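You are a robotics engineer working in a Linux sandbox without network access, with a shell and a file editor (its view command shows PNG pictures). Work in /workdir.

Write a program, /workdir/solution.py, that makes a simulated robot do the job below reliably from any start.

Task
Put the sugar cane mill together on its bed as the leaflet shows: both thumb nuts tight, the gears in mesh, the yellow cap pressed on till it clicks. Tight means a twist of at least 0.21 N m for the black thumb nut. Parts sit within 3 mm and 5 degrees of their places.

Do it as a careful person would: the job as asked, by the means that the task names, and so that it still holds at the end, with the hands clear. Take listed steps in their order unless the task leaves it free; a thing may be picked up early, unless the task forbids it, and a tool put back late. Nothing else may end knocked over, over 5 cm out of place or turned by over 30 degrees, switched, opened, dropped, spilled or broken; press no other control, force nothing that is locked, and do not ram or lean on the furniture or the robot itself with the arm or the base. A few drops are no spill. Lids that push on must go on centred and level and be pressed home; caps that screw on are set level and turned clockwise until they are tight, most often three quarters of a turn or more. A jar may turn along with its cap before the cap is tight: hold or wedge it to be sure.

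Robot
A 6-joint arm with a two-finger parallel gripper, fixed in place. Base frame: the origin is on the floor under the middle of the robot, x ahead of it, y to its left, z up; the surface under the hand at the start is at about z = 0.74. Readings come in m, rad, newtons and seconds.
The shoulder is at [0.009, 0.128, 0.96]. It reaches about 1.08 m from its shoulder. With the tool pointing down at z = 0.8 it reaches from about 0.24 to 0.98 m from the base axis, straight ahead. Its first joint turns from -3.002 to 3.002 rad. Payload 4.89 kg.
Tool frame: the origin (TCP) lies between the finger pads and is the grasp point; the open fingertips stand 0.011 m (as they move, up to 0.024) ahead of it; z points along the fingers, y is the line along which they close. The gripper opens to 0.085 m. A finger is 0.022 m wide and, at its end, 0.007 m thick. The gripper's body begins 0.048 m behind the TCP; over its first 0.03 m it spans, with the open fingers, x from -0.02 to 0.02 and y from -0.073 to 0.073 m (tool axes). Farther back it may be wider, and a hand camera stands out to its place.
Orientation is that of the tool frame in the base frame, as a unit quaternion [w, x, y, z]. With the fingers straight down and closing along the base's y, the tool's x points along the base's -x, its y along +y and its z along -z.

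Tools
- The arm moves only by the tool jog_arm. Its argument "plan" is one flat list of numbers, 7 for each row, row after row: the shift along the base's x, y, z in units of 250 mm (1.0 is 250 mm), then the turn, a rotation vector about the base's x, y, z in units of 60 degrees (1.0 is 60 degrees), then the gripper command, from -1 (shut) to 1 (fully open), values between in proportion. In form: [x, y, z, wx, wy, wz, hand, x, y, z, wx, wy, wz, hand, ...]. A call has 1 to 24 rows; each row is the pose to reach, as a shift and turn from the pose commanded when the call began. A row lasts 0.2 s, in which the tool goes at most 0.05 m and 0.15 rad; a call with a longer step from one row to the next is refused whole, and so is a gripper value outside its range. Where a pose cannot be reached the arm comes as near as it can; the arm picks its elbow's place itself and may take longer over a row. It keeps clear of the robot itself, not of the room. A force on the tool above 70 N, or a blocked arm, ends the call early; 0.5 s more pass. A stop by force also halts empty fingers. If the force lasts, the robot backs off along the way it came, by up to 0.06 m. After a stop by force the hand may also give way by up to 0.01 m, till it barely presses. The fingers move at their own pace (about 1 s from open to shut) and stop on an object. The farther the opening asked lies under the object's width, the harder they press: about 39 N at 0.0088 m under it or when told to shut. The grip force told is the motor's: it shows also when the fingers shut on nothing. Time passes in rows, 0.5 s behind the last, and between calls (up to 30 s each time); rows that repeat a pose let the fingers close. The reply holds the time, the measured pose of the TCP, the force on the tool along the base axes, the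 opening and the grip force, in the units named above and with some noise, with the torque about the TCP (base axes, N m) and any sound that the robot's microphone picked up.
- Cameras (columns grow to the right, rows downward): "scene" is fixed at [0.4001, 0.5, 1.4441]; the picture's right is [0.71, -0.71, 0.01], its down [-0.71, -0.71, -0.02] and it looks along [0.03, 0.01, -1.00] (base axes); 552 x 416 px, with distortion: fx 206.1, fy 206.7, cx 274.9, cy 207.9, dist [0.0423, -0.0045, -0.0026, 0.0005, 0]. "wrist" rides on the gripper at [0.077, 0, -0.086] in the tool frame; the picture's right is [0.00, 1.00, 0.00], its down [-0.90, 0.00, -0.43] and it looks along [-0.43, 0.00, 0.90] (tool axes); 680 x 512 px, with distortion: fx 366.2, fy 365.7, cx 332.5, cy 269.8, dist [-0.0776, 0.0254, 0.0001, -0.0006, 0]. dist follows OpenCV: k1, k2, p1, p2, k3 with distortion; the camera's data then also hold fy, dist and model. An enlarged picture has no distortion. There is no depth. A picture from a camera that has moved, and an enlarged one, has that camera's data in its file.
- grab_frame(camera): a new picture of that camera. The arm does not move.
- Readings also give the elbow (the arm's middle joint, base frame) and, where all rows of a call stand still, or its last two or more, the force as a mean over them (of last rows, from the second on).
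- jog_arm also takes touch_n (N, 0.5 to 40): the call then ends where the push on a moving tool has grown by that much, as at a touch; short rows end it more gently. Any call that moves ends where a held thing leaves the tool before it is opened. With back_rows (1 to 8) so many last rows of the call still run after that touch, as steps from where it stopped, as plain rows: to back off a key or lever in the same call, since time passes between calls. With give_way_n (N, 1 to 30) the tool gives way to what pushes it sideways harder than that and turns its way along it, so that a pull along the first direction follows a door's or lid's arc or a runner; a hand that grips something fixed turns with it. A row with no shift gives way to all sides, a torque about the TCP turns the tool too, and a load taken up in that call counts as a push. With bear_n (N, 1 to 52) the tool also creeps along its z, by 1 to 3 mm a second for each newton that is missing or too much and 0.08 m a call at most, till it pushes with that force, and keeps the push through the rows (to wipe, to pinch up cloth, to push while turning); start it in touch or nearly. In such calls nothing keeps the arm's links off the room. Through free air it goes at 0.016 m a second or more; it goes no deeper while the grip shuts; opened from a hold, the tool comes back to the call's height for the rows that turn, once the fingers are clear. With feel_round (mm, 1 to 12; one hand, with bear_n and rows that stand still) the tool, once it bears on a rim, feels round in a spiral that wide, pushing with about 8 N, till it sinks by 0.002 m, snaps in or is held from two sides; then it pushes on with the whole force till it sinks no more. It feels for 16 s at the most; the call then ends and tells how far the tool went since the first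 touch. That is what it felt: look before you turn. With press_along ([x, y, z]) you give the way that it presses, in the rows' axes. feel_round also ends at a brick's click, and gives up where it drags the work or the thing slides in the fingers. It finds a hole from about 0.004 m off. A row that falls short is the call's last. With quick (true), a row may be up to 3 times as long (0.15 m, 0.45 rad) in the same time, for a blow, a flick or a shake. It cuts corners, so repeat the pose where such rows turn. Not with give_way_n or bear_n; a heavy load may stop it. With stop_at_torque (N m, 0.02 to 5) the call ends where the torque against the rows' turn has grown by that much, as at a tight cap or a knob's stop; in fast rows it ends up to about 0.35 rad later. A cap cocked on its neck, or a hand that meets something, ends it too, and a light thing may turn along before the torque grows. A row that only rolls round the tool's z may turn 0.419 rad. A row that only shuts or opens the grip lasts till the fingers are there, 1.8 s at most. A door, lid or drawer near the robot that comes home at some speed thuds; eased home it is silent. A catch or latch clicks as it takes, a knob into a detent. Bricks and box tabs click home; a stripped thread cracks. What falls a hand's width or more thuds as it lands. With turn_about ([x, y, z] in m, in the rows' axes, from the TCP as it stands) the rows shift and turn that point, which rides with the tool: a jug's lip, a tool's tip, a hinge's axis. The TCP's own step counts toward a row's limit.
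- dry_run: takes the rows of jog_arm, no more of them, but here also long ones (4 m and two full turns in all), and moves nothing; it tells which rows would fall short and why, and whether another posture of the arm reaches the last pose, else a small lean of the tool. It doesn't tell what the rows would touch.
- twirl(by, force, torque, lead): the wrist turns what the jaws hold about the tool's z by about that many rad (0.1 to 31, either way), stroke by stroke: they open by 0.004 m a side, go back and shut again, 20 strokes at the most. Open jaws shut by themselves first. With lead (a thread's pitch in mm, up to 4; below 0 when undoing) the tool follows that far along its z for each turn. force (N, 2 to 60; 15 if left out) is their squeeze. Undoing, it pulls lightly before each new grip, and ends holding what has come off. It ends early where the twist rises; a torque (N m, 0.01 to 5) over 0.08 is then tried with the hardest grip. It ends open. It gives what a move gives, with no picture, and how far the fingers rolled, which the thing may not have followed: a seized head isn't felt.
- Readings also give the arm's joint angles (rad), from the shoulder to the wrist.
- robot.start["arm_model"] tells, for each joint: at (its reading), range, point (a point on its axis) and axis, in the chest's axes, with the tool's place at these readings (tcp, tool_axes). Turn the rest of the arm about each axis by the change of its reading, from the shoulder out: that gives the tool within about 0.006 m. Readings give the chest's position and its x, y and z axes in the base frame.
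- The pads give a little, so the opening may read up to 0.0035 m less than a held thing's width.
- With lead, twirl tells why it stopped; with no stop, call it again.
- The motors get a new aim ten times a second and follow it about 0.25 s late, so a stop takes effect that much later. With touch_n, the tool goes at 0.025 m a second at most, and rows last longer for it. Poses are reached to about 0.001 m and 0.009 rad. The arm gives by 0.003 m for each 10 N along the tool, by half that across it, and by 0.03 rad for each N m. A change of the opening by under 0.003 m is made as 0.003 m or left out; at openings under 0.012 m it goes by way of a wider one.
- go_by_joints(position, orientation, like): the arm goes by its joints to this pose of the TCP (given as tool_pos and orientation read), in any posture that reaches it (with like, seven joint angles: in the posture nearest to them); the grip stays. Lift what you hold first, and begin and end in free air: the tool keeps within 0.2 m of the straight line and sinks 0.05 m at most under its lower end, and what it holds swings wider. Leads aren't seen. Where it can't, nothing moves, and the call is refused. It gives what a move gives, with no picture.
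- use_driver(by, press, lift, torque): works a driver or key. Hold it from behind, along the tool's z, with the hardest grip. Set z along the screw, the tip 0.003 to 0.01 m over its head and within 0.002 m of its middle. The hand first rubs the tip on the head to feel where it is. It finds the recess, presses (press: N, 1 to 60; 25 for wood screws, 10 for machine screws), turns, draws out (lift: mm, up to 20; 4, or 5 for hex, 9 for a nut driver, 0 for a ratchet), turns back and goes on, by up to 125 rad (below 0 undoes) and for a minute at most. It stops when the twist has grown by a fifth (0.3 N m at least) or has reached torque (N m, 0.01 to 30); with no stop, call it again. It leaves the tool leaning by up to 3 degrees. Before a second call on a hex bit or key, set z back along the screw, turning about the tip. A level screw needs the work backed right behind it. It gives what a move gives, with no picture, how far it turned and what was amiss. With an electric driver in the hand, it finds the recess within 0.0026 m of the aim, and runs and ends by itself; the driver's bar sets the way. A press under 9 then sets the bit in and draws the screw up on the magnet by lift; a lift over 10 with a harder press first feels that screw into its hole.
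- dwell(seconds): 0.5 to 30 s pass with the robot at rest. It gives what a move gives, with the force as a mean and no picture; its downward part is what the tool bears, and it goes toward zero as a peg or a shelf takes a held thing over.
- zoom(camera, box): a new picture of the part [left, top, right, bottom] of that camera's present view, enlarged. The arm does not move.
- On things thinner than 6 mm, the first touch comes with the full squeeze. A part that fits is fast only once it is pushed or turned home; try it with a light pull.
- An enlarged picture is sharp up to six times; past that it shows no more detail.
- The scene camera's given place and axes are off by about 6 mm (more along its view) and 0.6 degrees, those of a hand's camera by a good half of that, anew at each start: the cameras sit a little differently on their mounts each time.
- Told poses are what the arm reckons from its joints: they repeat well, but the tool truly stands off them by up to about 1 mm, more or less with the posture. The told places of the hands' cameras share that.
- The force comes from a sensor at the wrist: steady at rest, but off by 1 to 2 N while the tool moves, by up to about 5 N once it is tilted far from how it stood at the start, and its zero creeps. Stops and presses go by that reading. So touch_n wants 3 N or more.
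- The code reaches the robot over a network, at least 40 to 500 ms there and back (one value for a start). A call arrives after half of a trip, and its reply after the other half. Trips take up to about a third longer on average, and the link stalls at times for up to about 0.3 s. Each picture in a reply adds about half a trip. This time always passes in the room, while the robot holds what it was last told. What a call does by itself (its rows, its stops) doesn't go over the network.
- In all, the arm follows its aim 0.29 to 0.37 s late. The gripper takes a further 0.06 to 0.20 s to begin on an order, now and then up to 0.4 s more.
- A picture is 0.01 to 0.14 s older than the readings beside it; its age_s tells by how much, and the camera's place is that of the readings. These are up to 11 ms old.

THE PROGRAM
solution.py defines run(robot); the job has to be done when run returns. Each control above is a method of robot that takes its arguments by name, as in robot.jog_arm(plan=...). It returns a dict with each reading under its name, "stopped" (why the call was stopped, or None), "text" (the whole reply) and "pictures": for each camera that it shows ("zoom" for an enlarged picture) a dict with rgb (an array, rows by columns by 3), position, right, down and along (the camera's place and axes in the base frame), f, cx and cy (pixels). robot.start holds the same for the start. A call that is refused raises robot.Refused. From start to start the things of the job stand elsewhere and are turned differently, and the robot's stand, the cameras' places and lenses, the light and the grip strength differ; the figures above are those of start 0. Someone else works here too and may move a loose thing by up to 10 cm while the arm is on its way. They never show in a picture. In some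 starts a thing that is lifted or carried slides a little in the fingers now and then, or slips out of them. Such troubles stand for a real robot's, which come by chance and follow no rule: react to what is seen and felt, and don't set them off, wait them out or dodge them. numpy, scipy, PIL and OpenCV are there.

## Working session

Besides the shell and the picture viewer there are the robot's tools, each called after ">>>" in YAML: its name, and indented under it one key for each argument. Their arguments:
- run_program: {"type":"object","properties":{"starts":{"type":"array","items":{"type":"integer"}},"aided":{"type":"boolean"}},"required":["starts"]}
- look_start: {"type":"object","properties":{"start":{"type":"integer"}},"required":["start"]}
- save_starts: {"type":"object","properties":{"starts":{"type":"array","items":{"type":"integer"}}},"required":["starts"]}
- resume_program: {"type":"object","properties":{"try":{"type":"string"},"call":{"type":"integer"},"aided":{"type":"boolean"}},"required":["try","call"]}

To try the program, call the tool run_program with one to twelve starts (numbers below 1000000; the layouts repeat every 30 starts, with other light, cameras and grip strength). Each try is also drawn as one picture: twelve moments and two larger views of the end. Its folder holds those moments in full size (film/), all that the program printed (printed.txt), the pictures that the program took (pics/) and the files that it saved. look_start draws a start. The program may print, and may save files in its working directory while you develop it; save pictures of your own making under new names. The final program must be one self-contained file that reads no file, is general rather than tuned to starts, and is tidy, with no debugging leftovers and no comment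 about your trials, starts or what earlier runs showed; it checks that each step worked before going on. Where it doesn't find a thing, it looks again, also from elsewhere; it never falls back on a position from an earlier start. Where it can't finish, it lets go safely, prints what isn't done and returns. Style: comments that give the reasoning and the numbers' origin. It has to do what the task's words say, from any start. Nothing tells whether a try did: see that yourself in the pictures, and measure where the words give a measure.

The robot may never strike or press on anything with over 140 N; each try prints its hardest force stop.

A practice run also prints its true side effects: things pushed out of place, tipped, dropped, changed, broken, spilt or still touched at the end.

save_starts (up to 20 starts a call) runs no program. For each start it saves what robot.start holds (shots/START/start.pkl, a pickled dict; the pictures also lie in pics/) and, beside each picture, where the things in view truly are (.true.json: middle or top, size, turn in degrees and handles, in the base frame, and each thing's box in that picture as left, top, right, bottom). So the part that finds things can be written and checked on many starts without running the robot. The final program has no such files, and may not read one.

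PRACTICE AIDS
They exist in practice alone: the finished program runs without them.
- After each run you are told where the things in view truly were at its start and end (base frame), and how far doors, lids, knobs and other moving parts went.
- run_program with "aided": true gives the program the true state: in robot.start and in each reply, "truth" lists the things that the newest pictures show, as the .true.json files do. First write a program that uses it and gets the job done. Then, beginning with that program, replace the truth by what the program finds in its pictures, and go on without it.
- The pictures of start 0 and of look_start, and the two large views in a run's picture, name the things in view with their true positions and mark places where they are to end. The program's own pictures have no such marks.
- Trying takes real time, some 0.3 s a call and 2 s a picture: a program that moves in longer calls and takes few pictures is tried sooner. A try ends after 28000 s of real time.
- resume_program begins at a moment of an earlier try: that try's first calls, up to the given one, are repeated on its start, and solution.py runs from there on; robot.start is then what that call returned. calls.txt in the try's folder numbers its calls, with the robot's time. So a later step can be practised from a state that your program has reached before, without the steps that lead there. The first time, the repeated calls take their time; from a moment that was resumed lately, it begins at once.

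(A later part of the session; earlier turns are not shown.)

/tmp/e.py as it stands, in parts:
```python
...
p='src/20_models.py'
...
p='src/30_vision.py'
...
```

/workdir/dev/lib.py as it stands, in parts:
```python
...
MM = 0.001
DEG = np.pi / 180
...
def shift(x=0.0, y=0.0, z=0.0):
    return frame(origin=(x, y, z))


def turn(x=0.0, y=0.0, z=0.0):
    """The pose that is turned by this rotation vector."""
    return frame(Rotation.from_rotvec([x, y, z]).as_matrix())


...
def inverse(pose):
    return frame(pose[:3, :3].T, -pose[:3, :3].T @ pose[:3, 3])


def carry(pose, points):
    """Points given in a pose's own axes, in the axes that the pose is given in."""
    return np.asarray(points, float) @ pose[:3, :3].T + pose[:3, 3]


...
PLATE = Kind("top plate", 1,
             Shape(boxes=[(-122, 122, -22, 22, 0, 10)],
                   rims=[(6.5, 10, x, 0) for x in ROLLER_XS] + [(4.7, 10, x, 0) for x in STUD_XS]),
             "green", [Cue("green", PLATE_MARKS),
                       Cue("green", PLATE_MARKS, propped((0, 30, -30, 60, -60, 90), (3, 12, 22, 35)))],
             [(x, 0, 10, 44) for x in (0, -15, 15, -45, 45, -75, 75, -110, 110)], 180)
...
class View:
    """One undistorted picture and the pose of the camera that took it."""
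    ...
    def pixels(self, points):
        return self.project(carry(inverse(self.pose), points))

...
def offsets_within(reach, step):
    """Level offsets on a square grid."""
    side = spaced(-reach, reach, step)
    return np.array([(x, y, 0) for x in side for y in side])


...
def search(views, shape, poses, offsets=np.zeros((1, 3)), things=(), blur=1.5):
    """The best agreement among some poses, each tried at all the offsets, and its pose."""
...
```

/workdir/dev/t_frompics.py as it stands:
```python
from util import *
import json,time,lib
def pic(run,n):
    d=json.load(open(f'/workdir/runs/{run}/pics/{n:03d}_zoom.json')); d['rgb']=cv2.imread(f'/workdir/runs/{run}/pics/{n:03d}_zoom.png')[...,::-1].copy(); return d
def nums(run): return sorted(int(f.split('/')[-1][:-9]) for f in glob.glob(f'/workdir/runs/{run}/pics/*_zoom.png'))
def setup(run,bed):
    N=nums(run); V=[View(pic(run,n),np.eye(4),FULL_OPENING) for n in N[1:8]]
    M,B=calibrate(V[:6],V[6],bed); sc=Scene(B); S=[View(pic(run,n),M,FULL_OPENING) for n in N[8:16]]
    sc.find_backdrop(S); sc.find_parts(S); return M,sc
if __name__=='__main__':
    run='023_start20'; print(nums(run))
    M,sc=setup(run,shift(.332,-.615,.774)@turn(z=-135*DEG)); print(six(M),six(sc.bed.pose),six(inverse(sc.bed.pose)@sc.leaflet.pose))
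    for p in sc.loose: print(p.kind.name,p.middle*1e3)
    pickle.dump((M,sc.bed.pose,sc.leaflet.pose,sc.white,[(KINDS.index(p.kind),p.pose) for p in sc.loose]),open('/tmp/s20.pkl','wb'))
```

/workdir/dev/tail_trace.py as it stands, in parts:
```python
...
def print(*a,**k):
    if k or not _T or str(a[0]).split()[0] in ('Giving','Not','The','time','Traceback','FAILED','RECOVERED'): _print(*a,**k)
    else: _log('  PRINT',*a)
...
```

View /tmp/m.png

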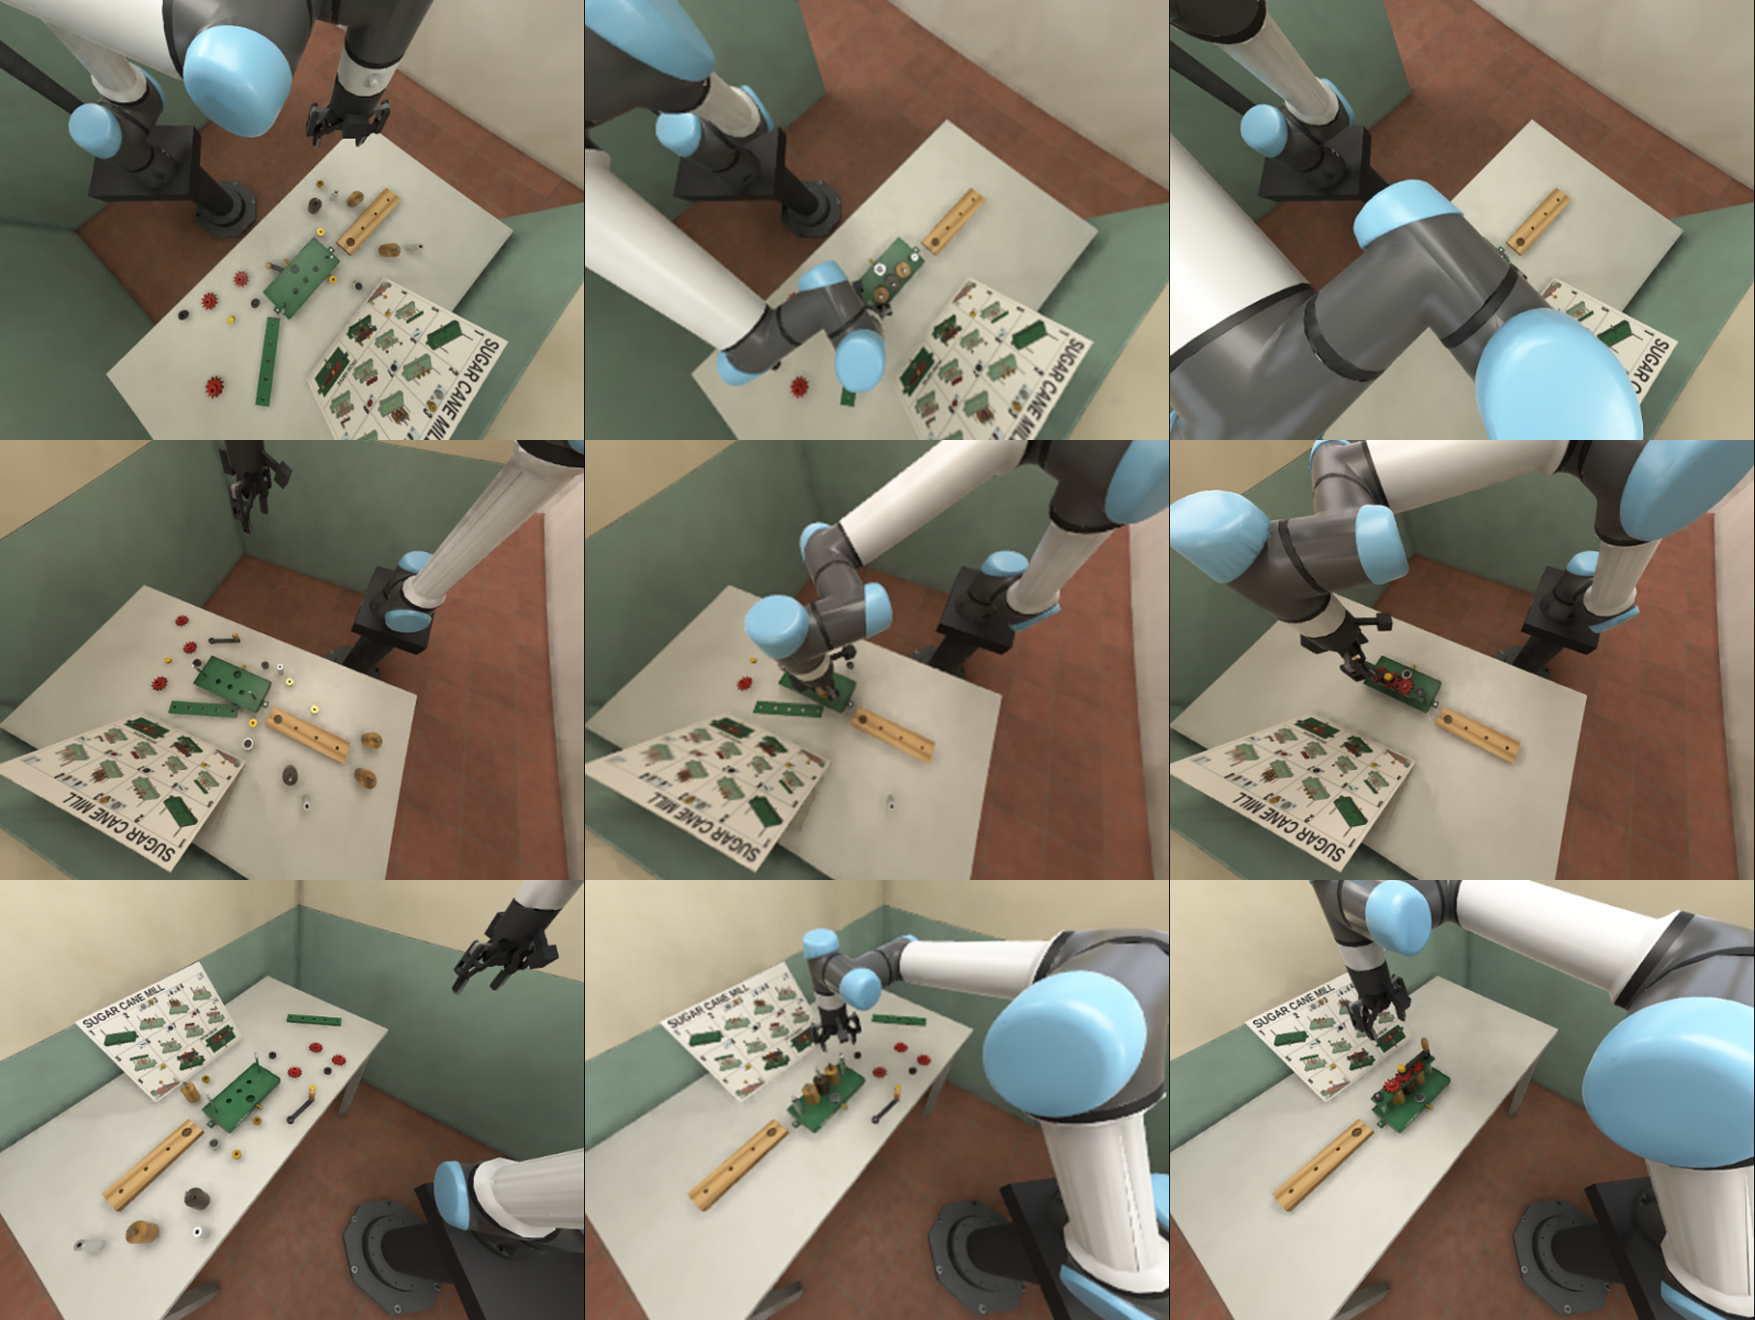

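```bash
cd /workdir/dev; cat > t_platemoved.py <<'E'
from t_slid import *
import re
beds={'032_start64':(.474,.686,-45),'033_start66':(.474,.545,-45),'033_start68':(.545,.615,-45)}
for run in sys.argv[1:]:
    x,y,a=beds[run]; M,sc=setup(run,shift(x,y,.774)@turn(z=a*DEG)); p=[q for q in sc.loose if q.kind is PLATE][0]; p0=p.pose; ims=[]
    for n in nums(run)[16:]:
        v=View(pic(run,n),M,0.085)
        if np.linalg.norm(v.pixels(carry(p0,p.shape.middle))-v.size/2)>170 or np.linalg.norm(v.pose[:3,3]-p0[:3,3])>.42: continue
        s0=search([v],p.shape,[p0],offsets_within(2*MM,.5*MM))[0]
        s,pose=search([v],p.shape,[p0@turn(z=k*DEG) for k in (-2,0,2)],offsets_within(.11,1.5*MM))
        print(run,n,'old place',round(s0,2),'best',round(s,2),'moved by',six(inverse(p0)@pose)[[0,1,5]],flush=True)
E
export OMP_NUM_THREADS=1; (timeout 500 python t_platemoved.py 032_start64 > /tmp/a.txt 2>&1 & timeout 500 python t_platemoved.py 033_start66 033_start68 > /tmp/b.txt 2>&1; wait); cat /tmp/a.txt /tmp/b.txt
```

```text
032_start64 415 old place 0.84 best 0.84 moved by [ 0.14 -1.05  0.  ]
032_start64 416 old place 0.84 best 0.84 moved by [ 0.14 -1.05  0.  ]
032_start64 419 old place 0.0 best 0.45 moved by [-1.38 68.12  0.  ]
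032_start64 423 old place 0.0 best 0.84 moved by [ 1.18 81.26  0.  ]
032_start64 424 old place 0.0 best 0.84 moved by [ 1.18 81.26  0.  ]
032_start64 426 old place 0.0 best 0.59 moved by [ 0.27 80.07  0.  ]
032_start64 430 old place -0.0 best 0.81 moved by [ 0.27 80.07  0.  ]
032_start64 433 old place 0.0 best 0.8 moved by [-0.   82.17  0.  ]
032_start64 436 old place -0.01 best 0.8 moved by [ 1.18 81.26  0.  ]
032_start64 438 old place 0.01 best 0.81 moved by [ 0.27 80.07  0.  ]
032_start64 441 old place 0.0 best 0.84 moved by [ 1.18 81.26  0.  ]
032_start64 443 old place -0.0 best 0.82 moved by [ 0.27 80.07  0.  ]
032_start64 444 old place 0.0 best 0.82 moved by [ 0.27 80.07  0.  ]
032_start64 446 old place 0.0 best 0.82 moved by [ 0.27 80.07  0.  ]
032_start64 459 old place -0.04 best 0.83 moved by [ -4.35 -24.04   2.  ]
032_start64 460 old place -0.03 best 0.84 moved by [ -4.35 -24.04   2.  ]
032_start64 463 old place -0.04 best 0.76 moved by [ -6.45 -24.31   2.  ]
033_start66 322 old place 0.86 best 0.85 moved by [-0.63 -0.85  0.  ]
033_start66 323 old place 0.85 best 0.85 moved by [-0.63 -0.85  0.  ]
033_start66 326 old place 0.17 best 0.39 moved by [ 27.89 -49.53  -2.  ]
033_start66 329 old place 0.2 best 0.66 moved by [ 26.63 -51.23  -2.  ]
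033_start66 330 old place 0.19 best 0.66 moved by [ 26.63 -51.23  -2.  ]
033_start66 332 old place 0.21 best 0.47 moved by [ 26.63 -51.23  -2.  ]
033_start66 334 old place 0.16 best 0.65 moved by [ 26.63 -51.23  -2.  ]
033_start66 337 old place 0.25 best 0.7 moved by [ 26.63 -51.23  -2.  ]
033_start66 339 old place 0.13 best 0.71 moved by [ 28.11 -51.01  -2.  ]
033_start66 343 old place 0.2 best 0.62 moved by [ 26.63 -51.23  -2.  ]
033_start66 345 old place 0.19 best 0.7 moved by [ 26.63 -51.23  -2.  ]
033_start66 347 old place 0.15 best 0.72 moved by [ 26.63 -51.23  -2.  ]
033_start66 350 old place 0.29 best 0.69 moved by [ 26.85 -52.71  -2.  ]
033_start66 351 old place 0.31 best 0.7 moved by [ 26.85 -52.71  -2.  ]
033_start66 354 old place 0.2 best 0.62 moved by [ 26.85 -52.71  -2.  ]
033_start68 312 old place 0.81 best 0.82 moved by [-0.53 -0.92  0.  ]
033_start68 313 old place 0.82 best 0.82 moved by [-0.53 -0.92  0.  ]
033_start68 316 old place 0.02 best 0.4 moved by [ 60.74 -68.25  -2.  ]
033_start68 319 old place 0.02 best 0.43 moved by [  9.84 -63.2   -2.  ]
033_start68 320 old place 0.02 best 0.45 moved by [ 11.28 -62.82  -2.  ]
033_start68 322 old place 0.03 best 0.67 moved by [  9.84 -63.2   -2.  ]
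033_start68 324 old place 0.03 best 0.69 moved by [ 10.22 -64.65  -2.  ]
033_start68 326 old place 0.03 best 0.58 moved by [ 11.67 -64.26  -2.  ]
033_start68 329 old place 0.03 best 0.6 moved by [ 10.61 -66.09  -2.  ]
033_start68 333 old place 0.03 best 0.65 moved by [ 11.28 -62.82  -2.  ]
033_start68 335 old place 0.01 best 0.6 moved by [ 11.28 -62.82  -2.  ]
033_start68 337 old place 0.02 best 0.59 moved by [ 10.61 -66.09  -2.  ]
033_start68 340 old place 0.02 best 0.62 moved by [ 12.05 -65.71  -2.  ]
033_start68 341 old place 0.03 best 0.62 moved by [ 12.05 -65.71  -2.  ]
033_start68 344 old place 0.05 best 0.43 moved by [ 10.61 -66.09  -2.  ]
```

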